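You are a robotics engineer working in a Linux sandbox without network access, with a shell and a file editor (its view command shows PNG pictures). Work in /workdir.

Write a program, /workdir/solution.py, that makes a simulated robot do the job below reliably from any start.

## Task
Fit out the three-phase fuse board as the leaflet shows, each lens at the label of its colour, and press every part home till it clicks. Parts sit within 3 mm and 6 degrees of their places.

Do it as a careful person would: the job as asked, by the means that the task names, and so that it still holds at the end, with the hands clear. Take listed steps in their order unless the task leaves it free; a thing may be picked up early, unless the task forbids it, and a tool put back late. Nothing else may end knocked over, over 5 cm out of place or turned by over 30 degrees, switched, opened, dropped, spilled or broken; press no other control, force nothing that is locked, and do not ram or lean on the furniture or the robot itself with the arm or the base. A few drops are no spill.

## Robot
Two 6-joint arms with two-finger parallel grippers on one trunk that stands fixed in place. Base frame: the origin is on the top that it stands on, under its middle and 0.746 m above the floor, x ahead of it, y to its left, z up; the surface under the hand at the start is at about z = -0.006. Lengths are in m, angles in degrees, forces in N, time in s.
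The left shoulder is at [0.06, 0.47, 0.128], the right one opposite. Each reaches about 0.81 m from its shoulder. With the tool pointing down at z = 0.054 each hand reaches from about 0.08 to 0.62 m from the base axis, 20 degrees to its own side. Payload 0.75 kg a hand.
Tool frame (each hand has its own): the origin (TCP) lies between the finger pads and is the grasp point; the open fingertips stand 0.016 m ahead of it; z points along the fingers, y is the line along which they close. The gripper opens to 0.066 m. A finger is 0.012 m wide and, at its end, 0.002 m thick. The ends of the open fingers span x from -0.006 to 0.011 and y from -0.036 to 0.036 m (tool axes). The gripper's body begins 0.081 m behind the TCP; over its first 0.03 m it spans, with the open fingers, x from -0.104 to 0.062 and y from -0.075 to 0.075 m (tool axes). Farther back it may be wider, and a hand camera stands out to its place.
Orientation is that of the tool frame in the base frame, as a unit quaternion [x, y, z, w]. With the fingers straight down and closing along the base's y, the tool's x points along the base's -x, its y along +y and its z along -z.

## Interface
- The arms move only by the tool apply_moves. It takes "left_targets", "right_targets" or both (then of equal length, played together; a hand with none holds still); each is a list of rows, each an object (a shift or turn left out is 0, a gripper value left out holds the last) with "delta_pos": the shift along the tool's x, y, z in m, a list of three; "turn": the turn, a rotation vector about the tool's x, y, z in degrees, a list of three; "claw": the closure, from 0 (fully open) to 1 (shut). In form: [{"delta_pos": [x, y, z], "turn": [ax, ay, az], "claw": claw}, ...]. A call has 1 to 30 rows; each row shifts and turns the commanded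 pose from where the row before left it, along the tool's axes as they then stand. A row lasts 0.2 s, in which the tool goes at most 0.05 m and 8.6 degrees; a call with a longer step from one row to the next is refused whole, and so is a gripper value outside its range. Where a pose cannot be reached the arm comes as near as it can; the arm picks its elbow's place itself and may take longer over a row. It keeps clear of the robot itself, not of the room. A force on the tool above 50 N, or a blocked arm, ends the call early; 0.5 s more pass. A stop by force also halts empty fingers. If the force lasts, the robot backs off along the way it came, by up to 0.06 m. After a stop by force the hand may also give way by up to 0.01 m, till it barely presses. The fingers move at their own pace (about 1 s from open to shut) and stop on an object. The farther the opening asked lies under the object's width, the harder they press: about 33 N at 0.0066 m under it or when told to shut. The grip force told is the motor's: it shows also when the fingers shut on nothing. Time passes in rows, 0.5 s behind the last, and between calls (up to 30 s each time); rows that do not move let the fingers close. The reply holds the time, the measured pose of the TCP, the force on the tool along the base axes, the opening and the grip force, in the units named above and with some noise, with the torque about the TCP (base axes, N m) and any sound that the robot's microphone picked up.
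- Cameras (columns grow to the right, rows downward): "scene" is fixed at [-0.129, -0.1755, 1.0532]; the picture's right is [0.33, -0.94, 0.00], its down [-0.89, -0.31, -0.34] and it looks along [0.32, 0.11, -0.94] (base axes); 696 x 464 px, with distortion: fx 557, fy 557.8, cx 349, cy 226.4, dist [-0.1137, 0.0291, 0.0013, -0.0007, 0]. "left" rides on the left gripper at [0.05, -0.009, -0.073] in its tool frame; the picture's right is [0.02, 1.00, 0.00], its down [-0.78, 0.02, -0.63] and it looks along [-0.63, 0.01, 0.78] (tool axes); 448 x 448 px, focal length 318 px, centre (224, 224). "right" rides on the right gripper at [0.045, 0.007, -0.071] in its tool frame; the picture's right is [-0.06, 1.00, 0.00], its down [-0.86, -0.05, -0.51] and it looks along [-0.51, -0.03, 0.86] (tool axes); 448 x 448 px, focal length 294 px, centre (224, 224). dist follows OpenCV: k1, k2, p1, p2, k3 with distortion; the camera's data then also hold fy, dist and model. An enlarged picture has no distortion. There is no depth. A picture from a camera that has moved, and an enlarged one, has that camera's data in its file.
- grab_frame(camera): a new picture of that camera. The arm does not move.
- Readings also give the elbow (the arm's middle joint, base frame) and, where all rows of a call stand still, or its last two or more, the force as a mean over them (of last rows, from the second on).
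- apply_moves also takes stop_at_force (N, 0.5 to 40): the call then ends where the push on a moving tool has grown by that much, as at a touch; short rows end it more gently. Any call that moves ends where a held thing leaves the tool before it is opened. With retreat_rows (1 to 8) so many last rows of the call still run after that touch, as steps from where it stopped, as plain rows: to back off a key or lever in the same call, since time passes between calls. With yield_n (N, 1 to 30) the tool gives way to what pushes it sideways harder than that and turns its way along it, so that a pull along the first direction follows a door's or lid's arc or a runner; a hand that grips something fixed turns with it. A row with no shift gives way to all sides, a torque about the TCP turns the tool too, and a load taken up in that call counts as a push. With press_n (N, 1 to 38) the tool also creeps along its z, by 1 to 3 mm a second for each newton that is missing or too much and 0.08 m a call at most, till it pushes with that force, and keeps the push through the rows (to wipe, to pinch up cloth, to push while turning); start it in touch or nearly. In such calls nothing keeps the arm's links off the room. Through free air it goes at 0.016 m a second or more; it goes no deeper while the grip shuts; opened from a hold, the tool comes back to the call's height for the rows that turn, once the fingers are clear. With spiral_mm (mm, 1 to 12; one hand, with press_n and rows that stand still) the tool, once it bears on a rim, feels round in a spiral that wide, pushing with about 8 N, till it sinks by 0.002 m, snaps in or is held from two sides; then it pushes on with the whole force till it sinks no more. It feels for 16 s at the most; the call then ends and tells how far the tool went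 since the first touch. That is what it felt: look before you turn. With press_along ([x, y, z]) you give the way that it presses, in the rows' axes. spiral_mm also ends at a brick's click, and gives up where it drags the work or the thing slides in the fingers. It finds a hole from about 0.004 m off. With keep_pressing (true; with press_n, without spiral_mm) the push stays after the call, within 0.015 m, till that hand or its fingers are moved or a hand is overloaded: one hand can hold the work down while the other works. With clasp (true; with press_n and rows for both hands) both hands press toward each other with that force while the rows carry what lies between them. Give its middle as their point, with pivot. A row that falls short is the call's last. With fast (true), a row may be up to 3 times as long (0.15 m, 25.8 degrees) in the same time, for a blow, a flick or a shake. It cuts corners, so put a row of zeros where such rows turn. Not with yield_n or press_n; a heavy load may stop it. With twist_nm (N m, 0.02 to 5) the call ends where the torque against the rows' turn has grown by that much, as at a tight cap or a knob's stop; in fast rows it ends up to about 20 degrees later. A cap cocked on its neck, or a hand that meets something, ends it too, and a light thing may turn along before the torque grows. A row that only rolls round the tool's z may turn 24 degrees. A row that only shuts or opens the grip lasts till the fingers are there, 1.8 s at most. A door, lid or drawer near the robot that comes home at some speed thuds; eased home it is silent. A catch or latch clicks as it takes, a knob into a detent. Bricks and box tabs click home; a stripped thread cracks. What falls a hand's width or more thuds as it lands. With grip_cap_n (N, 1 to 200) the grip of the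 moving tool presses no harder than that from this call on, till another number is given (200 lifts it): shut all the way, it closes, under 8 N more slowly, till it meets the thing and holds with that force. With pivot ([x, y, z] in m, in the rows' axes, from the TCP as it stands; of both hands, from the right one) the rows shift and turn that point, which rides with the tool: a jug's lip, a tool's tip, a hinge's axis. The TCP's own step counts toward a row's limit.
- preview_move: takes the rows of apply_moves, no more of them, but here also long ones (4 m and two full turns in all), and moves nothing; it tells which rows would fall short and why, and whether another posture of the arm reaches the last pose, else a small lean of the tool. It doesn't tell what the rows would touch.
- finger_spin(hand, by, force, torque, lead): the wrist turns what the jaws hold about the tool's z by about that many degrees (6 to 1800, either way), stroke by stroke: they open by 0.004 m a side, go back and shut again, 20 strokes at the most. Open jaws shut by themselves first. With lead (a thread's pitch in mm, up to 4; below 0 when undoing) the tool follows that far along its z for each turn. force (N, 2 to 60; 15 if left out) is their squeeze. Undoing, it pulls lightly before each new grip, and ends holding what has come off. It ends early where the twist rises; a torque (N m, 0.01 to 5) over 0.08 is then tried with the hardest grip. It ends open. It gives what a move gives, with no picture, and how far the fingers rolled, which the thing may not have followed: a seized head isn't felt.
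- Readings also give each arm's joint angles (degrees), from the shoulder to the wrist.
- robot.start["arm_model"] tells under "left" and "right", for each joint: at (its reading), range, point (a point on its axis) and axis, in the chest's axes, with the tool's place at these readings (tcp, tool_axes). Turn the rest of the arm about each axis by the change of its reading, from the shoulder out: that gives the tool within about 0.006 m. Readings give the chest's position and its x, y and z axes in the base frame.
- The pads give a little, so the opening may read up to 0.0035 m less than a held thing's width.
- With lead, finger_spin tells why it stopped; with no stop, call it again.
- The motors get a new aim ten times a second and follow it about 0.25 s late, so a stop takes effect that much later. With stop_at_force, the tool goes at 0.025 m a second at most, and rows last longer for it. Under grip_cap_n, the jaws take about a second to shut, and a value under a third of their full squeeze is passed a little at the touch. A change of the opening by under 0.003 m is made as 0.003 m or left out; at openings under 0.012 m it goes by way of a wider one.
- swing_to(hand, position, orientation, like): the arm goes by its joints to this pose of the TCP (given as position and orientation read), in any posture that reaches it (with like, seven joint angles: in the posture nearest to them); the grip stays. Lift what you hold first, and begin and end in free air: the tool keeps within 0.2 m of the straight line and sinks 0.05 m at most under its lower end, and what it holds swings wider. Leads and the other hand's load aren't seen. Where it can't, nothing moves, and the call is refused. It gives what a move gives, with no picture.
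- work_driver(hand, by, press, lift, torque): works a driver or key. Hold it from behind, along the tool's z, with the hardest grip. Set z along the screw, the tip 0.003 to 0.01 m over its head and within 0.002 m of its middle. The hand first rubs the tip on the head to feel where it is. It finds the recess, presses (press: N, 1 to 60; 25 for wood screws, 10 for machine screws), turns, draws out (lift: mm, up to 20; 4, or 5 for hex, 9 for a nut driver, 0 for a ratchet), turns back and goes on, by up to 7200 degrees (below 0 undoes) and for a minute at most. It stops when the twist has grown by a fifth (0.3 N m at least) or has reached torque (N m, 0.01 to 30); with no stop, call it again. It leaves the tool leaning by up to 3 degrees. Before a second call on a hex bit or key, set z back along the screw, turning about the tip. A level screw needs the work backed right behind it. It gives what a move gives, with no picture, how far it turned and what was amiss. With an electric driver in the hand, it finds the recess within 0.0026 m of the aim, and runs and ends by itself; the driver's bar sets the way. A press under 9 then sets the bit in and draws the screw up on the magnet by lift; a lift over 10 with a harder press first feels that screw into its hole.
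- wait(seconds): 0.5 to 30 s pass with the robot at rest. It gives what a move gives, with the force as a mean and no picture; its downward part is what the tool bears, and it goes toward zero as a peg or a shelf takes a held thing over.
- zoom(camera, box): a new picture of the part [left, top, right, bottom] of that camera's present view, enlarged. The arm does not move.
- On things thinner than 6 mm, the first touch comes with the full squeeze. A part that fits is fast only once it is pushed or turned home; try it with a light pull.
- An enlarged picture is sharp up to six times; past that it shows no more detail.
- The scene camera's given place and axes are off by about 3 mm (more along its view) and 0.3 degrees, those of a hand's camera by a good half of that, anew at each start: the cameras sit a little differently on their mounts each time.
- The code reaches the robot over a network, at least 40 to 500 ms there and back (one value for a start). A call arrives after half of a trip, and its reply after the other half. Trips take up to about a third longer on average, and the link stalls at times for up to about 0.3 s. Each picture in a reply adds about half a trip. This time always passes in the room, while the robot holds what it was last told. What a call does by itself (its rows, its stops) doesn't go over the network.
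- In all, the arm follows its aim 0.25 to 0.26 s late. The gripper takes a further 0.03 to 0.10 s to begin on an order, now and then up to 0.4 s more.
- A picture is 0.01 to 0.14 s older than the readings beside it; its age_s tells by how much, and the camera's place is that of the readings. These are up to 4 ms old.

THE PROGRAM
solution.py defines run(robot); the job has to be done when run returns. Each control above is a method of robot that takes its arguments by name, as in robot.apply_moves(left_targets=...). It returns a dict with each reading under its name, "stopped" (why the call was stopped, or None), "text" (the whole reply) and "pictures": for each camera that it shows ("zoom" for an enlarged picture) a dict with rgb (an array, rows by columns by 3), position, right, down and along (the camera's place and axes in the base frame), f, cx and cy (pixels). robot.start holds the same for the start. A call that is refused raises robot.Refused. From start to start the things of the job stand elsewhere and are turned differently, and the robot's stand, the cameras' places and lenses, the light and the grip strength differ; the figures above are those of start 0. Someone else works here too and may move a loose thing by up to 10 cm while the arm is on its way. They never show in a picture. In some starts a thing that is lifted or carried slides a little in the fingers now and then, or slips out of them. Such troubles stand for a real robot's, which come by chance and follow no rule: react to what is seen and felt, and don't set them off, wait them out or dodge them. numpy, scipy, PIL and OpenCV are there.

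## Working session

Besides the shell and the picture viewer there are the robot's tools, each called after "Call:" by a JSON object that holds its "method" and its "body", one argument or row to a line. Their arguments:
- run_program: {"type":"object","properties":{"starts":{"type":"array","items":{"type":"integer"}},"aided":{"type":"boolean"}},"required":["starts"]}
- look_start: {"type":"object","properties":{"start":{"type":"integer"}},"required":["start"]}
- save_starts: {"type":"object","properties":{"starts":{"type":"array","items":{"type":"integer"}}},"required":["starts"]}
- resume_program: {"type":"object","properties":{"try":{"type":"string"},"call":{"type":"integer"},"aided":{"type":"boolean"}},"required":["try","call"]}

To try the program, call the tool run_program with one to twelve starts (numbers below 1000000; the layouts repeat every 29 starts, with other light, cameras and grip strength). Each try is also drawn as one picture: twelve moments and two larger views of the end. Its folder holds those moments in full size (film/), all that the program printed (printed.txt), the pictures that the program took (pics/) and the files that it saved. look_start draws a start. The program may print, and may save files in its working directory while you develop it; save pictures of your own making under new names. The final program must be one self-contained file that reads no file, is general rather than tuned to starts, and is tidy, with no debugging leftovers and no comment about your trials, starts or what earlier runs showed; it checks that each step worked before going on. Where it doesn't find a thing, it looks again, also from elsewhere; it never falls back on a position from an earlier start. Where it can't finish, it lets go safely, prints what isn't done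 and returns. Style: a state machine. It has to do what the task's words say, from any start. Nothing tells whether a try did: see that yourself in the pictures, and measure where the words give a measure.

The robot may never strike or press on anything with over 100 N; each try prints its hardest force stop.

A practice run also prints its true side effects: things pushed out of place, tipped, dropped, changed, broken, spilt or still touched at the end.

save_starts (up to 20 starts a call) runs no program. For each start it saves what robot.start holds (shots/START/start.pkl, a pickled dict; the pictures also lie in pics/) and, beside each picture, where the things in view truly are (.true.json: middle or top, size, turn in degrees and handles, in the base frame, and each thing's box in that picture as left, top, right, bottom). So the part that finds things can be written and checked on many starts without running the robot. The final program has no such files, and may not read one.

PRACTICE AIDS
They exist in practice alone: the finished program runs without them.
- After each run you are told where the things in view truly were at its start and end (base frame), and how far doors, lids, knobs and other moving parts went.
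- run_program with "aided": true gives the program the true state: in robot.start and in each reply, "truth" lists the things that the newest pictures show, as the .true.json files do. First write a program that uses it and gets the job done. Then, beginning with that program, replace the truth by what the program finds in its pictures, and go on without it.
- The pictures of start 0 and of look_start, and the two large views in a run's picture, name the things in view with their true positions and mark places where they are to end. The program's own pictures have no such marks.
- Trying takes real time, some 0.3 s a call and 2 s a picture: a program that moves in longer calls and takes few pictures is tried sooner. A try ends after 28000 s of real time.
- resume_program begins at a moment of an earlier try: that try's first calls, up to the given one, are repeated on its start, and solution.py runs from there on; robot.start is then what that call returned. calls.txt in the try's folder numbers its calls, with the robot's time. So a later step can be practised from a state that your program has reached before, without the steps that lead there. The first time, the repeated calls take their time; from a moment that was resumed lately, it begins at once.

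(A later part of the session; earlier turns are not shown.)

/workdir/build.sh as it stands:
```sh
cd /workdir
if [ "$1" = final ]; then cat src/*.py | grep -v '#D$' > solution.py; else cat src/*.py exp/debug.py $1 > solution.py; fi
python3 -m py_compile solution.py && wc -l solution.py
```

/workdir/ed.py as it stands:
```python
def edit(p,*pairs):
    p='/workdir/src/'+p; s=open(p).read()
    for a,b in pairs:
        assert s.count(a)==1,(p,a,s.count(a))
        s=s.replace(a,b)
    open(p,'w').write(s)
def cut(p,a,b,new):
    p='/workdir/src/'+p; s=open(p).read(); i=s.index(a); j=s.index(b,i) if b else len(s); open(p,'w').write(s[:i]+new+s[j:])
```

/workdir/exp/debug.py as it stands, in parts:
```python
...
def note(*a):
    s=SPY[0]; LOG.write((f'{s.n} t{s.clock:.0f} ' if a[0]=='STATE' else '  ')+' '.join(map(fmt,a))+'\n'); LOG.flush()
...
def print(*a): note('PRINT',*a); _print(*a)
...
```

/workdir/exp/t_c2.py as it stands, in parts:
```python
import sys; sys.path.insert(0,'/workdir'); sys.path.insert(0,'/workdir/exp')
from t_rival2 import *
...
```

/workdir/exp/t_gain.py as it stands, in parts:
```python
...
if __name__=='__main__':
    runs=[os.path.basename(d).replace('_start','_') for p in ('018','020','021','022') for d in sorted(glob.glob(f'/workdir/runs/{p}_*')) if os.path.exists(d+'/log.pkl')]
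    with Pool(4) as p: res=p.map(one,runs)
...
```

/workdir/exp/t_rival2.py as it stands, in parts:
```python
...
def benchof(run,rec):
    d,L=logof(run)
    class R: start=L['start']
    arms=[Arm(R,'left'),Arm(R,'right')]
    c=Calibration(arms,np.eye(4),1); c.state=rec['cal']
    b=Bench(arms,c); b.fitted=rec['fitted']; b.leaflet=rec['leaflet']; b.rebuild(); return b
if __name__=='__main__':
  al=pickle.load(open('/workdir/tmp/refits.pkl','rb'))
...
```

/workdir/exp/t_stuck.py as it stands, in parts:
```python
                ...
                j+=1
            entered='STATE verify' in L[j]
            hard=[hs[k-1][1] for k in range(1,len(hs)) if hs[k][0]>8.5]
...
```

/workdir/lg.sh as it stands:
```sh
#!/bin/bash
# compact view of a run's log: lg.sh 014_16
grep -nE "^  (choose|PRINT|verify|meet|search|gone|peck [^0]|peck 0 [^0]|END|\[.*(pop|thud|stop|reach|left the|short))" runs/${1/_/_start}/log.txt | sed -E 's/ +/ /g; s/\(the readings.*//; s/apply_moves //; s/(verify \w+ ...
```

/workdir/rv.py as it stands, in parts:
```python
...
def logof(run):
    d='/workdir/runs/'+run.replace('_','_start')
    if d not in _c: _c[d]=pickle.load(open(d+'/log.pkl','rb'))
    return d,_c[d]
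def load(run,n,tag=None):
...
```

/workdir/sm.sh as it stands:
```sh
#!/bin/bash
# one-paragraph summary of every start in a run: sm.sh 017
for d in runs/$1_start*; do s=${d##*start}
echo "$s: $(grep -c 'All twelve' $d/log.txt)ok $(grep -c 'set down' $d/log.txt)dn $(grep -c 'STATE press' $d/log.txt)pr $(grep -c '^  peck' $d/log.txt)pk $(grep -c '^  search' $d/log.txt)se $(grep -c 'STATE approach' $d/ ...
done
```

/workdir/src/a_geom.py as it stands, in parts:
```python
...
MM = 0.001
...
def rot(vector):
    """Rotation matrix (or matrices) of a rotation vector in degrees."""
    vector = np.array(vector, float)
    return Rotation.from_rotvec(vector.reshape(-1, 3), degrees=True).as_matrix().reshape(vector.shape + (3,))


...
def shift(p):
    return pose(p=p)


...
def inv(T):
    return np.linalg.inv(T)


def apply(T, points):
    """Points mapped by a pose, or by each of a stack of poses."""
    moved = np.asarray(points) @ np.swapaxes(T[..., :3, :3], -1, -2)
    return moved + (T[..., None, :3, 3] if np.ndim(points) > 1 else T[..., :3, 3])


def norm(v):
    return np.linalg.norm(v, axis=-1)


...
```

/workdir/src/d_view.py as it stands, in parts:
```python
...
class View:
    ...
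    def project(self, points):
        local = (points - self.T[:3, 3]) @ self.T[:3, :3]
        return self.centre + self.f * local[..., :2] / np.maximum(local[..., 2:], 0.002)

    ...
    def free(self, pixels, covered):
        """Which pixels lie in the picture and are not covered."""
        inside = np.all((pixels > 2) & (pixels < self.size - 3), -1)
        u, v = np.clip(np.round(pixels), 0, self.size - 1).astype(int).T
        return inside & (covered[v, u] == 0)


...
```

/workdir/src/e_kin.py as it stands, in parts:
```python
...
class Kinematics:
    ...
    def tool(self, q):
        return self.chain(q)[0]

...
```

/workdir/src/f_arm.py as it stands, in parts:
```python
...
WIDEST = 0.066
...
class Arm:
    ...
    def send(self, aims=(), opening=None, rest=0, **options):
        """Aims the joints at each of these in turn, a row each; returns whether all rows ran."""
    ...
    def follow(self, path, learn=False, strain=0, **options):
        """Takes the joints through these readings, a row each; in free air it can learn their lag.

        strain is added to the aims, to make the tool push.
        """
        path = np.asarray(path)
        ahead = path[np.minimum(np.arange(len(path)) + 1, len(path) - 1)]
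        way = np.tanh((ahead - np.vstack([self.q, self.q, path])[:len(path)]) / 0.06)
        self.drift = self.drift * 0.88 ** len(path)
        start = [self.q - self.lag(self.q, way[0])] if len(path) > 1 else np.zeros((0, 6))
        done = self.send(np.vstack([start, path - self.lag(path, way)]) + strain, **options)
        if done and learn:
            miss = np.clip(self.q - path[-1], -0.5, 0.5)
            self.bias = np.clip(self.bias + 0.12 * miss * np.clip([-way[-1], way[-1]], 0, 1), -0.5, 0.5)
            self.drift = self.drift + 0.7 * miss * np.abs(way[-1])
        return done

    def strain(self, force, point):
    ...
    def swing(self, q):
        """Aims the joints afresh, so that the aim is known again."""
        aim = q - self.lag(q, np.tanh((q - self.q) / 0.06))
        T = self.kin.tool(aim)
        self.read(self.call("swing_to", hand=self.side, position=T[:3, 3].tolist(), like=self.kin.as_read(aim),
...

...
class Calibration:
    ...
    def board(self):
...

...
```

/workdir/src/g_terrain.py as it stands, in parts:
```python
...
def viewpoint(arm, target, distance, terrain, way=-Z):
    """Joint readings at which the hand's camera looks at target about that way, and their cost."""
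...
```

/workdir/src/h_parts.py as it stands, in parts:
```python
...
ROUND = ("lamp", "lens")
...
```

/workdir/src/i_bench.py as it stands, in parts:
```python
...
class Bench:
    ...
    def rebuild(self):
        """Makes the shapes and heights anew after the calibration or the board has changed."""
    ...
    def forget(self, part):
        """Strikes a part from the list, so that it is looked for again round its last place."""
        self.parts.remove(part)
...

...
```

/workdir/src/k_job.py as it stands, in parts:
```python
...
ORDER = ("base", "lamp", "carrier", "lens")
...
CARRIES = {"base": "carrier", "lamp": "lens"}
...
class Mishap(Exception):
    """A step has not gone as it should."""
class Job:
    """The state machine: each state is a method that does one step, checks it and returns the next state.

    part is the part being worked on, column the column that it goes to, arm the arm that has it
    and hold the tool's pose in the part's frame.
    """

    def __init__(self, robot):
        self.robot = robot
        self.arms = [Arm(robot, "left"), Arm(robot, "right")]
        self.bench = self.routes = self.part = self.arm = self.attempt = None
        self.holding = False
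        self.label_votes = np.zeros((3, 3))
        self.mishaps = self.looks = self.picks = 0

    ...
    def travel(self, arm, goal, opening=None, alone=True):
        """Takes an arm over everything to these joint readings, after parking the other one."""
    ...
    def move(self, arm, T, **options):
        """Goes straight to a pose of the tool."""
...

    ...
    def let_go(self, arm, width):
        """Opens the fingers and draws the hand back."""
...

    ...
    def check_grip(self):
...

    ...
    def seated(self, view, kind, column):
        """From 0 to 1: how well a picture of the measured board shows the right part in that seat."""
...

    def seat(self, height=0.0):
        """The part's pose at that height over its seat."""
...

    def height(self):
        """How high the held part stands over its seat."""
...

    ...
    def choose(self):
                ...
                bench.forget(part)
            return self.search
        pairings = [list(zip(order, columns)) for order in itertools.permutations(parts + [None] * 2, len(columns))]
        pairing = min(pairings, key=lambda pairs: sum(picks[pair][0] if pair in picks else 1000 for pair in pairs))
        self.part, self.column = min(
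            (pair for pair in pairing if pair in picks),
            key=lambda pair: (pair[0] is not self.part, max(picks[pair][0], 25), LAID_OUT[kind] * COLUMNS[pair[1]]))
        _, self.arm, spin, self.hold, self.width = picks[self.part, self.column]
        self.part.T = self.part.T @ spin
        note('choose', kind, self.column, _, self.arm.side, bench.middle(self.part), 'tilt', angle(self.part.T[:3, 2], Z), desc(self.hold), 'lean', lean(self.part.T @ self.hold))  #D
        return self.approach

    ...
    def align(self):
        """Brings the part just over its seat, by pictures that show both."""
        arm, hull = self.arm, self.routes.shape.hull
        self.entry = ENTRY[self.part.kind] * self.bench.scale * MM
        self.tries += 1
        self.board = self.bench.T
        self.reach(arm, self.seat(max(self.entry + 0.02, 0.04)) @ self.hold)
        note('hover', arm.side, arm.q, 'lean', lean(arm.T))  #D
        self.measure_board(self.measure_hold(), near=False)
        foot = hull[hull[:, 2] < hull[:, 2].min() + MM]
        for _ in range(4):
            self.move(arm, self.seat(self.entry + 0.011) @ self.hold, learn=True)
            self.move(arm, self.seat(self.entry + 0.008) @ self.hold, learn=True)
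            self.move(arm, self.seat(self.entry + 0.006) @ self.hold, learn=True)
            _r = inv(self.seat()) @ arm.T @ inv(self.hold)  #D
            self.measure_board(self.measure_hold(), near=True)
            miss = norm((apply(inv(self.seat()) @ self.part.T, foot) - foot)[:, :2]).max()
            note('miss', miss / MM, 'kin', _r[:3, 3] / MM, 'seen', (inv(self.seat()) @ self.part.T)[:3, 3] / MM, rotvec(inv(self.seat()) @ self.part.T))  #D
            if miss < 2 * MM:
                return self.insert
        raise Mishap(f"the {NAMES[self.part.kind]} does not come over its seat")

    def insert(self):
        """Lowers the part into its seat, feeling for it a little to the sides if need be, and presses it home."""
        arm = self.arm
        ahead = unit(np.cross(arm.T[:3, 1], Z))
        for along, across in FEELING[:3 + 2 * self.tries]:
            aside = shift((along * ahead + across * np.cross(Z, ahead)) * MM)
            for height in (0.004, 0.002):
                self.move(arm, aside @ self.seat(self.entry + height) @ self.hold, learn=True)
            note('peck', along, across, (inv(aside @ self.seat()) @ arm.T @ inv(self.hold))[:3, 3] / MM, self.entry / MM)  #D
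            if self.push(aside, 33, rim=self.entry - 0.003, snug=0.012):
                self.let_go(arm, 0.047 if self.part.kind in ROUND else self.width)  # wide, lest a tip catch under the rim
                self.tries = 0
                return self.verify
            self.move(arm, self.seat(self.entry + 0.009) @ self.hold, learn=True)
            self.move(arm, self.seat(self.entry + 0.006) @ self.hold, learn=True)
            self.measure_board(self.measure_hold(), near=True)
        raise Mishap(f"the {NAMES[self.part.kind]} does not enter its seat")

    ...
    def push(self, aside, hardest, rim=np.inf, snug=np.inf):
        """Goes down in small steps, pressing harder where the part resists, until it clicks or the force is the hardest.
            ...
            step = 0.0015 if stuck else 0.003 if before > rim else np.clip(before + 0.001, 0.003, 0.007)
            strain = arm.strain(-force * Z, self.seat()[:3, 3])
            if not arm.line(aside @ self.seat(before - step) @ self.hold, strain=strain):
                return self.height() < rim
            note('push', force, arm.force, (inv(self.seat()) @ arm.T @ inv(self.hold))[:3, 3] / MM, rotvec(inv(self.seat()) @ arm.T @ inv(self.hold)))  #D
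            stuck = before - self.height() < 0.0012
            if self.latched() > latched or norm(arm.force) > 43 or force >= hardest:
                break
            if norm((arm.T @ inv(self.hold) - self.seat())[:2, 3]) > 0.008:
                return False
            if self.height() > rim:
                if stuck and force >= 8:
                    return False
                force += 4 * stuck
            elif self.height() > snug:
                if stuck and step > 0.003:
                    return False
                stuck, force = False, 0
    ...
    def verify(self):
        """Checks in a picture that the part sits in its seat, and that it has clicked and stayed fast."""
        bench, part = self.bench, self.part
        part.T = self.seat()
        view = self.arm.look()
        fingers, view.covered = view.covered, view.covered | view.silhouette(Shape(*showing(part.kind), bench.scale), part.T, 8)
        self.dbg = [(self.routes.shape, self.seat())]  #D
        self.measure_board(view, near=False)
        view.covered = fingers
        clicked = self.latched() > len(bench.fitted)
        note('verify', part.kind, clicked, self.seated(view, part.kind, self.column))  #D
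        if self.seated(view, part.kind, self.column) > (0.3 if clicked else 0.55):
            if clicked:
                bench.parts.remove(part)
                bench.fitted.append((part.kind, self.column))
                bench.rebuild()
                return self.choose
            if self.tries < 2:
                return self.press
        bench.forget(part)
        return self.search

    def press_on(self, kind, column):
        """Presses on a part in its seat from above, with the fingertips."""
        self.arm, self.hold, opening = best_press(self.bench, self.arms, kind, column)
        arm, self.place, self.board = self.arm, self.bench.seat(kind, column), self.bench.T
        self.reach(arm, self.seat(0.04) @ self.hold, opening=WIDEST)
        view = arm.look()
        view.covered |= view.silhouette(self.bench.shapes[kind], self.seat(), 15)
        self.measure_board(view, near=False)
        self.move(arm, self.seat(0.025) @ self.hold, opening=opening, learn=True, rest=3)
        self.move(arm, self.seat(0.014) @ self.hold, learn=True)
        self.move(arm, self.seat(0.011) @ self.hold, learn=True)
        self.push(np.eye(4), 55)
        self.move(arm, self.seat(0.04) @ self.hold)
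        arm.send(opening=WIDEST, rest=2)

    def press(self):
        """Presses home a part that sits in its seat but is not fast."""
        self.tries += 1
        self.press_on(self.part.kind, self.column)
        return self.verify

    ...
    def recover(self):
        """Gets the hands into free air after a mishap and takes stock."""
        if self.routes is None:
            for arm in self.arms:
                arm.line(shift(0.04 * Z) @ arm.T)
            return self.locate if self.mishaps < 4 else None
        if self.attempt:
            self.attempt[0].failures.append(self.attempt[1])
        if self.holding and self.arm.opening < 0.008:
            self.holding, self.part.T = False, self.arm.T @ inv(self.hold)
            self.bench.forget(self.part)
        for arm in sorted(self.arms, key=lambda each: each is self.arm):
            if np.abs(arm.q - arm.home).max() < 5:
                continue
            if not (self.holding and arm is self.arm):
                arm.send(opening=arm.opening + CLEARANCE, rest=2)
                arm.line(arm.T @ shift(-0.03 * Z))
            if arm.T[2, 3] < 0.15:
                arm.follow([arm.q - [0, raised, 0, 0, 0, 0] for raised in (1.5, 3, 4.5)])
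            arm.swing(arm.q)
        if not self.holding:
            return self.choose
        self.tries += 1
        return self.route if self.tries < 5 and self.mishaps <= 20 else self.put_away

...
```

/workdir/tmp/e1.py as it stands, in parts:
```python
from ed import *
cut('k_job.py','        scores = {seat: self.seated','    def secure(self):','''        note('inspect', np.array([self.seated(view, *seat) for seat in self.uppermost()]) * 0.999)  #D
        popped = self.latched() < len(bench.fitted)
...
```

```bash
cd /workdir && PYTHONPATH=. python3 - <<'E'
from ed import *
edit('f_arm.py',
('''+ strain, **options)
        if done and learn:''','''+ strain, **options)
        astray = norm((self.kin.tool(path[-1]) - self.kin.tool(self.q))[:3, 3])
        if done and astray > 0.012 and not np.any(strain): note('astray', astray / MM, self.force)  #D
        if done and astray > 0.03 and not np.any(strain):
            self.swing(self.q)
            return False
        if done and learn:'''),
('''        strain is added to the aims, to make the tool push.
''','''        strain is added to the aims, to make the tool push. Returns whether the arm has followed.
'''))
edit('k_job.py',
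("        self.holding = False\n        self.label_votes","        self.holding = self.placed = False\n        self.label_votes"),
('''    and hold the tool's pose in the part's frame.
''','''    and hold the tool's pose in the part's frame. placed tells that it is in its seat but not yet verified.
'''),
('''                self.let_go(arm, 0.047 if self.part.kind in ROUND else self.width)  # wide, lest a tip catch under the rim
                self.tries = 0
''','''                self.placed, self.tries = True, 0
                self.let_go(arm, 0.047 if self.part.kind in ROUND else self.width)  # wide, lest a tip catch under the rim
'''),
('''        """Checks in a picture that the part sits in its seat, and that it has clicked and stayed fast."""
''','''        """Checks in a picture that the part sits in its seat, and that it has clicked and stayed fast.

        One that no pressing brings home is taken out and fitted anew.
        """
'''),
('''        if self.seated(view, part.kind, self.column) > (0.3 if clicked else 0.55):
            if clicked:
                bench.parts.remove(part)
                bench.fitted.append((part.kind, self.column))
                bench.rebuild()
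                return self.choose
            if self.tries < 2:
                return self.press
        bench.forget(part)
        return self.search
''','''        seen = self.seated(view, part.kind, self.column) > (0.3 if clicked else 0.55)
        seen, clicked = fake(self, seen, clicked)  #D
        self.tries += 1
        if seen != clicked and self.tries <= 4:
            return self.press if seen else self.look_again
        self.placed = False
        if not seen:
            bench.forget(part)
            return self.search
        if clicked:
            bench.parts.remove(part)
            bench.fitted.append((part.kind, self.column))
            bench.rebuild()
        return self.choose

    def look_again(self):
        """Brings the camera over the part's seat from another side."""
        way = rot(137 * (self.tries + self.mishaps) * Z) @ [0.3, 0, -1]
        self.travel(self.arm, viewpoint(self.arm, self.seat()[:3, 3], 0.22, self.bench.fixed, way)[0], WIDEST)
        return self.verify
'''),
('''        self.move(arm, self.seat(0.014) @ self.hold, learn=True)
        self.move(arm, self.seat(0.011) @ self.hold, learn=True)
        self.push(np.eye(4), 55)
''','''        for height in (0.019, 0.015, 0.012, 0.01):
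            self.move(arm, self.seat(height) @ self.hold, learn=True)
        self.push(np.eye(4), 55)
'''),
('''        """Presses home a part that sits in its seat but is not fast."""
        self.tries += 1
        self.press_on(self.part.kind, self.column)
''','''        """Presses home a part that sits in its seat but is not fast, in another posture each time."""
        if self.tries > 1:
            self.arm.failures.append(self.seat() @ self.hold)
        self.press_on(self.part.kind, self.column)
'''),
('''        if not self.holding:
            return self.choose
''','''        if not self.holding:
            return self.look_again if self.placed and self.mishaps <= 20 else self.choose
'''),
('''            if self.push(aside, 33, rim''','''            if fake_soft(self) and self.push(aside, 4, rim=self.entry - 0.003, snug=0.012): self.placed, self.tries = True, 4; self.let_go(arm, 0.047 if self.part.kind in ROUND else self.width); return self.verify  #D
            if self.push(aside, 33, rim'''))
E
cat >> exp/debug.py <<'E'
FAKE=dict(soft={'base':1,'lamp':1,'carrier':1,'lens':1},unseen={'carrier':2,'lens':1},mishap={'lamp':1,'base':1})
def fake_soft(job): return sum(k==job.part.kind for k,_ in job.bench.fitted)==1 and FAKE['soft'].pop(job.part.kind,0)
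def fake(job,seen,clicked):
    k=job.part.kind
    if clicked and FAKE['unseen'].get(k): FAKE['unseen'][k]-=1; return False,clicked
    if clicked and FAKE['mishap'].pop(k,0): raise Mishap('faked')
    return seen,clicked
E
bash build.sh
```

```text
2135 solution.py
```

Call:
{"method": "run_program", "body": {
  "starts": [100,103,104,105,106,107],
  "aided": true
}}

```text
start 100: the program ran to its end; ended at 1180 s after 819 calls; force stops 0; side effects: none; picture: runs/026_start100/film.png
truly, at the start (base frame, m): porcelain fuse base middle [0.47, 0.327, 0.014], turned -107.0 degrees; porcelain fuse base middle [0.196, 0.307, 0.015], turned 91.0 degrees; porcelain fuse base middle [0.417, 0.214, 0.022], turned 34.0 degrees; panel lamp body middle [0.462, -0.188, 0.026], turned -175.0 degrees; panel lamp body middle [0.365, -0.377, 0.026], turned 3.0 degrees; panel lamp body middle [0.235, -0.223, 0.026], turned -36.0 degrees; porcelain fuse carrier middle [0.2, 0.247, 0.019], turned 53.0 degrees; porcelain fuse carrier middle [0.355, 0.39, 0.012], turned 7.0 degrees; porcelain fuse carrier middle [0.302, 0.206, 0.019], turned 22.0 degrees; lamp lens middle [0.282, -0.186, 0.017], turned -3.0 degrees; lamp lens middle [0.222, -0.345, 0.017], turned -64.0 degrees; lamp lens middle [0.274, -0.261, 0.017], turned 62.0 degrees; three-phase fuse board middle [0.333, -0.008, 0.026], turned -89.0 degrees; fuse board kit board middle [0.333, -0.008, 0.011], turned -89.0 degrees; fuse board leaflet middle [0.589, -0.004, 0.136], turned -89.0 degrees; yellow link plug middle [0.253, 0.525, -0.003], turned 66.0 degrees
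truly, at the end (base frame, m): porcelain fuse base middle [0.307, -0.079, 0.055], turned -88.0 degrees; porcelain fuse base middle [0.304, 0.062, 0.055], turned -89.0 degrees; porcelain fuse base middle [0.305, -0.009, 0.055], turned 91.0 degrees; panel lamp body middle [0.382, 0.063, 0.046], turned -74.0 degrees; panel lamp body middle [0.383, -0.007, 0.046], turned 15.0 degrees; panel lamp body middle [0.385, -0.078, 0.046], turned -36.0 degrees; porcelain fuse carrier middle [0.305, -0.009, 0.077], turned -89.0 degrees; porcelain fuse carrier middle [0.306, -0.079, 0.077], turned 92.0 degrees; porcelain fuse carrier middle [0.304, 0.062, 0.078], turned 91.0 degrees; lamp lens middle [0.382, 0.063, 0.069], turned -91.0 degrees; lamp lens middle [0.383, -0.007, 0.069], turned -117.0 degrees; lamp lens middle [0.385, -0.078, 0.069], turned 66.0 degrees; yellow link plug middle [0.252, -0.508, -0.003], turned 50.0 degrees; yellow link plug middle [0.253, 0.525, -0.003], turned 66.0 degrees; yellow link plug middle [0.211, 0.556, -0.003], turned 98.0 degrees; yellow link lead middle [0.303, 0.55, -0.005]

start 103: the program ran to its end; ended at 971 s after 632 calls; force stops 0; side effects: none; picture: runs/026_start103/film.png
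truly, at the start (base frame, m): porcelain fuse base middle [0.5, 0.105, 0.01], turned 148.0 degrees; porcelain fuse base middle [0.18, 0.072, 0.01], turned -131.0 degrees; porcelain fuse base middle [0.4, -0.009, 0.021], turned -74.0 degrees; panel lamp body middle [0.297, -0.308, 0.028], turned -176.0 degrees; panel lamp body middle [0.381, -0.514, 0.028], turned 120.0 degrees; panel lamp body middle [0.087, -0.274, 0.012], turned 115.0 degrees; porcelain fuse carrier middle [0.374, 0.205, 0.017], turned 118.0 degrees; porcelain fuse carrier middle [0.466, 0.221, 0.01], turned 84.0 degrees; porcelain fuse carrier middle [0.283, 0.025, 0.027], turned 168.0 degrees; lamp lens middle [0.258, -0.368, 0.019], turned -79.0 degrees; lamp lens middle [0.212, -0.528, 0.008], turned -131.0 degrees; lamp lens middle [0.232, -0.436, 0.019], turned 119.0 degrees; three-phase fuse board middle [0.324, -0.158, 0.028], turned -95.0 degrees; fuse board leaflet middle [0.561, -0.23, 0.119], turned -94.0 degrees; fuse board kit board middle [0.324, -0.158, 0.014], turned -95.0 degrees; yellow link lead middle [0.216, -0.647, -0.002]
truly, at the end (base frame, m): porcelain fuse base middle [0.298, -0.156, 0.055], turned 85.0 degrees; porcelain fuse base middle [0.292, -0.222, 0.055], turned -94.0 degrees; porcelain fuse base middle [0.303, -0.09, 0.055], turned 85.0 degrees; panel lamp body middle [0.377, -0.096, 0.047], turned 180.0 degrees; panel lamp body middle [0.371, -0.162, 0.047], turned 73.0 degrees; panel lamp body middle [0.366, -0.228, 0.047], turned -145.0 degrees; porcelain fuse carrier middle [0.303, -0.09, 0.076], turned -95.0 degrees; porcelain fuse carrier middle [0.298, -0.156, 0.076], turned -95.0 degrees; porcelain fuse carrier middle [0.293, -0.222, 0.076],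 turned -94.0 degrees; lamp lens middle [0.377, -0.096, 0.068], turned -53.0 degrees; lamp lens middle [0.371, -0.162, 0.068], turned 180.0 degrees; lamp lens middle [0.366, -0.228, 0.068], turned -21.0 degrees; yellow link plug middle [0.262, 0.434, 0.001], turned 68.0 degrees; yellow link lead middle [0.346, 0.387, -0.002]; yellow link plug middle [0.288, 0.325, 0.001], turned 115.0 degrees; yellow link lead middle [0.216, -0.647, -0.002]

start 104: the program ran to its end; ended at 932 s after 635 calls; force stops 0; side effects: none; picture: runs/026_start104/film.png
truly, at the start (base frame, m): porcelain fuse base middle [0.282, 0.418, 0.016], turned -169.0 degrees; porcelain fuse base middle [0.193, 0.386, 0.022], turned 135.0 degrees; porcelain fuse base middle [0.412, 0.273, 0.023], turned 37.0 degrees; panel lamp body middle [0.472, -0.162, 0.028], turned -66.0 degrees; panel lamp body middle [0.334, -0.291, 0.028], turned 116.0 degrees; panel lamp body middle [0.466, -0.26, 0.028], turned 95.0 degrees; porcelain fuse carrier middle [0.139, 0.286, 0.013], turned 160.0 degrees; porcelain fuse carrier middle [0.337, 0.284, 0.025], turned 42.0 degrees; porcelain fuse carrier middle [0.272, 0.222, 0.027], turned 108.0 degrees; lamp lens middle [0.26, -0.317, 0.018], turned 10.0 degrees; lamp lens middle [0.318, -0.157, 0.018], turned 134.0 degrees; three-phase fuse board middle [0.34, 0.044, 0.028], turned -84.0 degrees; fuse board kit board middle [0.34, 0.044, 0.013], turned -84.0 degrees; fuse board leaflet middle [0.589, 0.137, 0.13], turned -84.0 degrees; yellow link lead middle [0.317, -0.402, -0.004]
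truly, at the end (base frame, m): porcelain fuse base middle [0.311, 0.041, 0.057], turned 96.0 degrees; porcelain fuse base middle [0.319, -0.03, 0.057], turned 96.0 degrees; porcelain fuse base middle [0.303, 0.113, 0.057], turned 96.0 degrees; panel lamp body middle [0.39, 0.05, 0.048], turned -132.0 degrees; panel lamp body middle [0.383, 0.122, 0.048], turned 93.0 degrees; panel lamp body middle [0.398, -0.021, 0.048], turned -109.0 degrees; porcelain fuse carrier middle [0.319, -0.03, 0.08], turned -84.0 degrees; porcelain fuse carrier middle [0.303, 0.113, 0.08], turned -84.0 degrees; porcelain fuse carrier middle [0.311, 0.041, 0.08], turned -84.0 degrees; lamp lens middle [0.383, 0.122, 0.071], turned 64.0 degrees; lamp lens middle [0.39, 0.05, 0.071], turned -147.0 degrees; lamp lens middle [0.398, -0.021, 0.071], turned 65.0 degrees; yellow link plug middle [0.231, -0.464, -0.001], turned 127.0 degrees; yellow link plug middle [0.339, -0.466, -0.001], turned 161.0 degrees; yellow link plug middle [0.222, 0.552, -0.001], turned 103.0 degrees; yellow link lead middle [0.317, -0.402, -0.004]

start 105: the program ran to its end; ended at 1161 s after 755 calls; force stops 0; side effects: none; picture: runs/026_start105/film.png
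truly, at the start (base frame, m): porcelain fuse base middle [0.396, 0.332, 0.02], turned -90.0 degrees; porcelain fuse base middle [0.494, 0.327, 0.012], turned 73.0 degrees; porcelain fuse base middle [0.434, 0.177, 0.017], turned 114.0 degrees; panel lamp body middle [0.445, -0.196, 0.024], turned -69.0 degrees; panel lamp body middle [0.217, -0.106, 0.024], turned 149.0 degrees; panel lamp body middle [0.326, -0.335, 0.024], turned -55.0 degrees; porcelain fuse carrier middle [0.175, 0.263, 0.005], turned -39.0 degrees; porcelain fuse carrier middle [0.348, 0.413, 0.005], turned -122.0 degrees; porcelain fuse carrier middle [0.344, 0.188, 0.017], turned -138.0 degrees; lamp lens middle [0.202, -0.285, 0.009], turned -144.0 degrees; lamp lens middle [0.205, -0.358, 0.009], turned -54.0 degrees; lamp lens middle [0.297, -0.164, 0.014], turned 81.0 degrees; three-phase fuse board middle [0.345, 0.009, 0.024], turned -90.0 degrees; fuse board kit board middle [0.345, 0.009, 0.009], turned -90.0 degrees; fuse board leaflet middle [0.613, 0.016, 0.127], turned -91.0 degrees
truly, at the end (base frame, m): porcelain fuse base middle [0.312, 0.004, 0.053], turned -89.0 degrees; porcelain fuse base middle [0.312, 0.074, 0.053], turned -90.0 degrees; porcelain fuse base middle [0.313, -0.066, 0.053], turned -90.0 degrees; panel lamp body middle [0.39, 0.004, 0.044], turned 65.0 degrees; panel lamp body middle [0.39, 0.075, 0.044], turned -90.0 degrees; panel lamp body middle [0.391, -0.066, 0.044], turned -56.0 degrees; porcelain fuse carrier middle [0.312, 0.004, 0.075], turned 91.0 degrees; porcelain fuse carrier middle [0.312, -0.066, 0.075], turned -90.0 degrees; porcelain fuse carrier middle [0.312, 0.074, 0.075], turned -90.0 degrees; lamp lens middle [0.39, 0.075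, 0.066], turned 66.0 degrees; lamp lens middle [0.39, 0.004, 0.066], turned 90.0 degrees; lamp lens middle [0.391, -0.066, 0.066], turned 67.0 degrees; yellow link plug middle [0.211, -0.503, -0.005], turned 84.0 degrees; yellow link plug middle [0.258, 0.545, -0.005], turned 132.0 degrees; yellow link lead middle [0.304, 0.544, -0.001]; yellow link lead middle [0.312, -0.522, -0.008]

start 106: the program ran to its end; ended at 843 s after 656 calls; force stops 0; side effects: none; picture: runs/026_start106/film.png
truly, at the start (base frame, m): porcelain fuse base middle [0.499, 0.25, 0.012], turned -167.0 degrees; porcelain fuse base middle [0.311, 0.363, 0.018], turned -174.0 degrees; porcelain fuse base middle [0.422, 0.159, 0.026], turned 98.0 degrees; panel lamp body middle [0.352, -0.219, 0.032], turned -8.0 degrees; panel lamp body middle [0.406, -0.32, 0.03], turned 25.0 degrees; panel lamp body middle [0.394, -0.372, 0.03], turned -59.0 degrees; porcelain fuse carrier middle [0.396, 0.372, 0.012], turned 111.0 degrees; porcelain fuse carrier middle [0.134, -0.04, 0.011], turned -163.0 degrees; porcelain fuse carrier middle [0.311, 0.151, 0.023], turned -45.0 degrees; lamp lens middle [0.248, -0.314, 0.02], turned 36.0 degrees; lamp lens middle [0.192, -0.27, 0.02], turned 149.0 degrees; lamp lens middle [0.26, -0.269, 0.02], turned -134.0 degrees; three-phase fuse board middle [0.311, -0.028, 0.03], turned -94.0 degrees; fuse board kit board middle [0.311, -0.028, 0.015], turned -94.0 degrees; fuse board leaflet middle [0.566, -0.039, 0.13], turned -97.0 degrees; yellow link plug middle [0.221, 0.462, 0.002], turned 103.0 degrees
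truly, at the end (base frame, m): porcelain fuse base middle [0.287, 0.044, 0.058], turned 86.0 degrees; porcelain fuse base middle [0.279, -0.095, 0.058], turned 87.0 degrees; porcelain fuse base middle [0.283, -0.026, 0.058], turned 86.0 degrees; panel lamp body middle [0.365, 0.039, 0.05], turned 78.0 degrees; panel lamp body middle [0.36, -0.031, 0.05], turned -8.0 degrees; panel lamp body middle [0.356, -0.1, 0.05], turned 148.0 degrees; porcelain fuse carrier middle [0.288, 0.044, 0.081], turned 86.0 degrees; porcelain fuse carrier middle [0.279, -0.095, 0.082], turned 87.0 degrees; porcelain fuse carrier middle [0.283, -0.026, 0.092], turned -94.0 degrees; lamp lens middle [0.248, -0.314, 0.02], turned 36.0 degrees; lamp lens middle [0.192, -0.27, 0.02], turned 149.0 degrees; lamp lens middle [0.26, -0.269, 0.02], turned -134.0 degrees; yellow link plug middle [0.221, 0.462, 0.002], turned 103.0 degrees; yellow link lead middle [0.288, 0.512, -0.001]; yellow link plug middle [0.191, -0.516, 0.002], turned 106.0 degrees; yellow link lead middle [0.262, -0.538, -0.001]

start 107: the program ran to its end; ended at 865 s after 585 calls; force stops 0; side effects: none; picture: runs/026_start107/film.png
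truly, at the start (base frame, m): porcelain fuse base middle [0.343, 0.272, 0.017], turned 42.0 degrees; porcelain fuse base middle [0.529, 0.206, 0.013], turned -179.0 degrees; porcelain fuse base middle [0.448, 0.055, 0.022], turned 106.0 degrees; panel lamp body middle [0.305, -0.327, 0.029], turned -98.0 degrees; panel lamp body middle [0.427, -0.501, 0.017], turned -117.0 degrees; panel lamp body middle [0.183, -0.275, 0.017], turned 87.0 degrees; porcelain fuse carrier middle [0.244, 0.293, 0.01], turned 119.0 degrees; porcelain fuse carrier middle [0.188, 0.146, 0.011], turned -143.0 degrees; porcelain fuse carrier middle [0.292, 0.081, 0.028], turned 21.0 degrees; lamp lens middle [0.231, -0.388, 0.019], turned 159.0 degrees; lamp lens middle [0.214, -0.487, 0.008], turned -26.0 degrees; lamp lens middle [0.315, -0.255, 0.019], turned 173.0 degrees; three-phase fuse board middle [0.341, -0.108, 0.028], turned -93.0 degrees; fuse board kit board middle [0.341, -0.108, 0.014], turned -93.0 degrees; fuse board leaflet middle [0.598, -0.132, 0.125], turned -90.0 degrees; yellow link lead middle [0.352, 0.452, -0.002]
truly, at the end (base frame, m): porcelain fuse base middle [0.318, -0.037, 0.057], turned -92.0 degrees; porcelain fuse base middle [0.312, -0.175, 0.057], turned -92.0 degrees; porcelain fuse base middle [0.315, -0.106, 0.057], turned 87.0 degrees; panel lamp body middle [0.395, -0.041, 0.048], turned -101.0 degrees; panel lamp body middle [0.392, -0.11, 0.048], turned -60.0 degrees; panel lamp body middle [0.388, -0.179, 0.048], turned -138.0 degrees; porcelain fuse carrier middle [0.318, -0.037, 0.079], turned 88.0 degrees; porcelain fuse carrier middle [0.312, -0.175, 0.079], turned -92.0 degrees; porcelain fuse carrier middle [0.314, -0.106, 0.079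], turned -93.0 degrees; lamp lens middle [0.395, -0.041, 0.07], turned -52.0 degrees; lamp lens middle [0.392, -0.11, 0.07], turned -150.0 degrees; lamp lens middle [0.388, -0.179, 0.07], turned -39.0 degrees; yellow link plug middle [0.279, 0.44, 0.001], turned 124.0 degrees; yellow link plug middle [0.293, 0.397, 0.001], turned 145.0 degrees; yellow link lead middle [0.352, 0.452, -0.002]; yellow link plug middle [0.197, -0.588, 0.001], turned 51.0 degrees
```

```bash
cd /workdir; ./sm.sh 026 | cut -c1-420; grep -h astray runs/026*/log.txt | sort -k2 -n -r | head -5; ./lg.sh 026_106 | cut -c1-150 | sed -n '/choose carrier/,$p' | head -70
```

```text
100: 1ok 7dn 4pr 16pk 18se 23ap 0ho | 99:verify: faked|250:verify: faked|763:pop|
103: 1ok 5dn 1pr 17pk 5se 20ap 0ho | 112:verify: faked|279:verify: faked|531:left the tool|532:align: the right arm was stopped on its way|
104: 1ok 5dn 0pr 16pk 4se 22ap 0ho | 96:verify: faked|283:verify: faked|
105: 1ok 6dn 4pr 20pk 6se 23ap 0ho | 137:verify: faked|292:verify: faked|659:pop|
106: 0ok 3dn 2pr 12pk 26se 14ap 0ho | 113:verify: faked|261:verify: faked|715:Not fitted (counted from the left): fuse carrier 2, lens 1, lens 2|
107: 1ok 3dn 0pr 16pk 5se 20ap 0ho | 122:verify: faked|276:verify: faked|
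  astray 14.5 [0.7 -8.9 -2.2]
  astray 14.3 [1.2 0.5 -6.0]
  astray 14.1 [0.5 -1.1 -4.0]
  astray 13.8 [0.0 1.1 -6.2]
  astray 12.3 [-0.4 0.6 -5.2]
389: choose carrier 2 10.8 right [0.13 -0.04 0.01] tilt 42.8 x(0,18)p40 lean 2.81
406: choose carrier 2 10.6 right [0.12 -0.20 0.01] tilt 43.0 x(0,18)p10 lean 33.0
427: peck -0.3 0
437: verify carrier True 0.83
441: verify carrier True 0.69
445: verify carrier True 0.61
447: choose carrier 1 22.8 left [0.31 0.15 0.02] tilt 111.0 x(0,5)p90 lean 21.0
464: choose carrier 1 5.86 right [0.12 0.15 0.01] tilt 43.0 y(0,17)p20 lean 46.6
486: peck -0.3 0
492: verify carrier False 0.49
494: search [0.30 -0.02 0.01] 1 6.74
499: choose carrier 0 13.7 left [0.39 0.38 0.01] tilt 110.6 x(0,18)p60 lean 50.6
516: choose carrier 0 1.89 left [0.12 0.25 0.01] tilt 43.0 y(0,17)p0 lean 43.0
538: peck -0.3 0
547: verify carrier True 0.75
550: search [0.36 0.34 0.01] 0 4.13
557: search [0.24 0.52 0.01] 0 5.05
562: search [0.40 -0.02 0.01] 1 11.7
567: search [0.16 -0.32 0.01] 1 7.3
574: search [0.22 -0.02 0.01] 1 9.68
582: search [0.22 0.04 0.01] 1 4.69
586: search [0.28 -0.08 0.01] 1 5.65
591: search [0.22 0.52 0.01] 0 3.55
601: search [0.18 0.40 0.01] 0 7
605: search [0.16 0.52 0.01] 0 10.9
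614: search [0.32 0.52 0.01] 0 8.6
621: search [0.14 0.40 0.01] 0 3.58
631: search [0.22 -0.50 0.01] 1 3.56
639: search [0.20 -0.44 0.01] 1 4.84
648: search [0.26 -0.56 0.01] 1 3.62
654: search [0.36 -0.38 0.01] 1 5.51
663: search [0.34 -0.32 0.01] 1 7.76
672: search [0.30 0.52 0.01] 0 3.22
680: search [0.24 0.34 0.01] 0 9.24
691: search [0.28 0.22 0.01] 0 4.56
702: search [0.36 0.22 0.01] 0 4.12
715: PRINT Not fitted (counted from the left): fuse carrier 2, lens 1, lens 2, lens 3
716: END 842.7 cpu 178.5 real 1062.6 pics 255
```

```bash
cd /workdir && cat > exp/t_empty.py <<'E'
import sys; sys.path.insert(0,'/workdir'); sys.path.insert(0,'/workdir/exp')
from t_rival2 import *
from multiprocessing import Pool
def one(run):
    d,L=logof(run); out=[]
    ns=[int(l.split()[0])+1 for l in open(d+'/log.txt') if l.strip().endswith('STATE verify')]
    vs=[l.split() for l in open(d+'/log.txt') if l.startswith('  verify')]
    for n,vv in zip(ns,vs):
        try: v,rec=load(run,n,'board')
        except IndexError: continue
        b=benchof(run,rec); j=Job.__new__(Job); j.bench=b; j.board=rec['items'][0]; j.label_votes=np.eye(3)
        for kind in ORDER:
            for c in range(3):
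                seat=j.board@b.seat(kind,c); cur=norm((rec['items'][1]-seat)[:2,3])<0.005
                if cur and kind!=vv[1] or (CARRIES.get(kind),c) in b.fitted: continue
                if kind in('carrier','lens') and ({'carrier':'base','lens':'lamp'}[kind],c) not in b.fitted: continue
                if v.free(v.project(apply(seat,b.shapes[kind].hull)),v.covered).mean()<0.7 and not cur: continue
                out.append((kind,'cur' if cur else 'full' if (kind,c) in b.fitted else 'empty',j.seated(v,kind,c)))
    return out
if __name__=='__main__':
    runs=[os.path.basename(d).replace('_start','_') for p in ('025','022') for d in sorted(glob.glob(f'/workdir/runs/{p}_*'))]
    with Pool(2) as p: out=sum(p.map(one,runs),[])
    for kind in ORDER:
        for w in ('cur','full','empty'):
            s=[x for k,a,x in out if k==kind and a==w]
            if s: print(kind,w,len(s),np.percentile(s,[0,2,10,50,90,98,100]))
E
OMP_NUM_THREADS=1 python3 exp/t_empty.py; grep -n "def showing" -A8 src/c_models.py; sed -n 78,124p src/h_parts.py
```

```text
base cur 72 [0.89 0.91 0.93 0.98 1.   1.   1.  ]
base full 65 [0.83 0.85 0.89 0.94 0.99 1.   1.  ]
base empty 4 [0. 0. 0. 0. 0. 0. 0.]
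lamp cur 81 [0.72 0.73 0.75 0.82 0.91 0.93 0.96]
lamp full 154 [0.09 0.76 0.83 0.87 0.9  0.92 0.95]
lamp empty 95 [0.01 0.03 0.09 0.19 0.26 0.37 0.41]
carrier cur 72 [0.45 0.53 0.57 0.69 0.82 0.87 0.88]
carrier full 65 [0.51 0.55 0.65 0.75 0.84 0.87 0.88]
carrier empty 72 [0.16 0.21 0.26 0.35 0.43 0.45 0.46]
lens cur 77 [0.93 0.95 0.97 1.   1.   1.   1.  ]
lens full 31 [0.93 0.94 0.96 0.98 1.   1.   1.  ]
lens empty 146 [0.   0.   0.   0.   0.16 0.23 0.99]
38:def showing(kind, place=0):
39-    """The solids and marks of a part that still show once it is fitted."""
40-    return ([(points + place, material) for points, material in SOLIDS[kind] if points[:, 2].min() >= 0],
41-            [(outline + place, material, side) for outline, material, side in MARKS[kind] if side > 0])
42-
43-
44-def board_shape(scale, fitted=()):
45-    """The board with the parts that are fitted, each given as (kind, column)."""
46-    solids = [(block(176, 236, MAT_LEVEL, -6, radius=4), WOOD), (block(180, 240, -6, 0, radius=6), BROWN)]
        pixels, materials, every = surface(shape, self.T, view)
        body = ~np.isin(materials, (BRASS, STEEL))
        if body.sum() < 30:
            return
        tint = tints(view.rgb[pixels[:, 1], pixels[:, 0]])
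        usual, vivid = np.median(tint[body], 0), colourfulness(tint)
        if kind == "lens":
            self.colour = int(colourfulness(usual).argmax())
            right = vivid[:, self.colour] > max(0.4, 0.55 * colourfulness(usual).max())
        elif kind == "lamp":
            bright = np.percentile(tint[~body, 2], 80) if np.sum(~body) > 20 else np.log(120)
            right = (vivid.max(1) < 0.5) & (~body | (tint[:, 2] < bright - 0.3))
        else:
            white = (vivid.max(1) < 0.5) & (norm(tint[:, :2] - usual[:2]) < 0.22) & (usual[2] > np.log(70))
            right = np.where(body, white, tint[:, 1] < usual[1] - 0.1)
        agreement = np.mean(right * (0.4 + 0.6 * view.strange[pixels[:, 1], pixels[:, 0]]))
        self.score = self.support * min(1.0, 0.15 + agreement)
        self.evidence = self.seen / size * (self.support - 0.55) + len(pixels) * every / size ** 2 * (agreement - 0.6) / 15
        self.agreement = agreement  #D


def guesses(kind, shape, view, spot, ground):
    """Poses in which a part may rest near a pixel, by the edges that its outline would meet."""
    k = min(1.0, 25 * MM / shape.radius / view.magnification(view.on_level(spot, ground)))
    reach, pad = 18, 30
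    windows = np.lib.stride_tricks.sliding_window_view(
        np.pad(edge_maps(view.rgb, k), ((0, 0), (pad, pad), (pad, pad))), (2 * reach + 1,) * 2, (1, 2))

    def resting(R, pixel):
        return pose(R, view.on_level(pixel, ground - np.min((shape.hull - shape.middle) @ R[2])) - R @ shape.middle)

    found, uncovered = [], np.zeros_like(view.covered)
    for R in RESTS[kind]:
        outline = Outline(shape, resting(R, spot), view, uncovered)
        if outline.share < 0.5:
            continue
        u, v = ((outline.pixels + 0.5) * k + pad - reach).astype(int).T
        ways = bearing(outline.across)
        darker, paler = (outline.length * np.where(unlikely, 0.6, 1) for unlikely in (outline.dark, outline.pale))
        score = np.maximum(windows[ways, v, u] * np.float32(darker)[:, None, None],
                           windows[ways - BEARINGS // 2, v, u] * np.float32(paler)[:, None, None]).sum(0)
        v, u = np.unravel_index(score.argmax(), score.shape)
        found.append((score[v, u] / outline.length.sum(), round(R[2, 2], 2), resting(R, spot + (np.array([u, v]) - reach) / k)))
    found.sort(key=lambda each: -each[0])
    tilts = [tilt for _, tilt, _ in found]
    return [T for rank, (score, tilt, T) in enumerate(found)
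            if (rank < 4 or tilts[:rank].count(tilt) < 2) and score > max(0.2, 0.65 * found[0][0])]
```

```bash
cd /workdir && PYTHONPATH=. python3 - <<'E'
from ed import *
edit('k_job.py',
('''        seen = self.seated(view, part.kind, self.column) > (0.3 if clicked else 0.55)
''','''        faint = part.kind == "carrier"  # white on its white base
        seen = self.seated(view, part.kind, self.column) > (0.3 if clicked or faint else 0.55)
'''),
('''            if norm((arm.T @ inv(self.hold) - self.seat())[:2, 3]) > 0.008:
''','''            if norm((arm.T @ inv(self.hold) - self.seat())[:2, 3]) > 0.008 or self.height() < -0.01:
'''),
('''            self.holding, self.part.T = False, self.arm.T @ inv(self.hold)
            self.bench.forget(self.part)
''','''            self.holding, self.tries, self.part.T = False, 0, self.arm.T @ inv(self.hold)
            self.placed = norm((self.part.T - self.seat())[:2, 3]) < 0.02  # it may have dropped into its seat
            if not self.placed:
                self.bench.forget(self.part)
'''),
('''        self.part.T = self.part.T @ spin
''','''        self.part.T = self.part.T @ spin
        self.board, self.place = bench.T, bench.seat(kind, self.column)
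'''),
('''            if fake_soft(self) and self.push(aside, 4, rim=self.entry - 0.003, snug=0.012): self.placed, self.tries = True, 4; self.let_go(arm, 0.047 if self.part.kind in ROUND else self.width); return self.verify  #D
''',''),
('''            if miss < 2 * MM:
''','''            if fake_soft(self): arm.send(opening=WIDEST, rest=2); self.move(arm, shift(0.04 * Z) @ arm.T); arm.send(opening=0, rest=2); self.check_grip()  #D
            if miss < 2 * MM:
'''))
E
sed -i "s/^FAKE=.*/FAKE=dict(soft={'base':1,'lamp':1,'carrier':1,'lens':1},unseen={},mishap={})/" exp/debug.py; bash build.sh
```

```text
2139 solution.py
```

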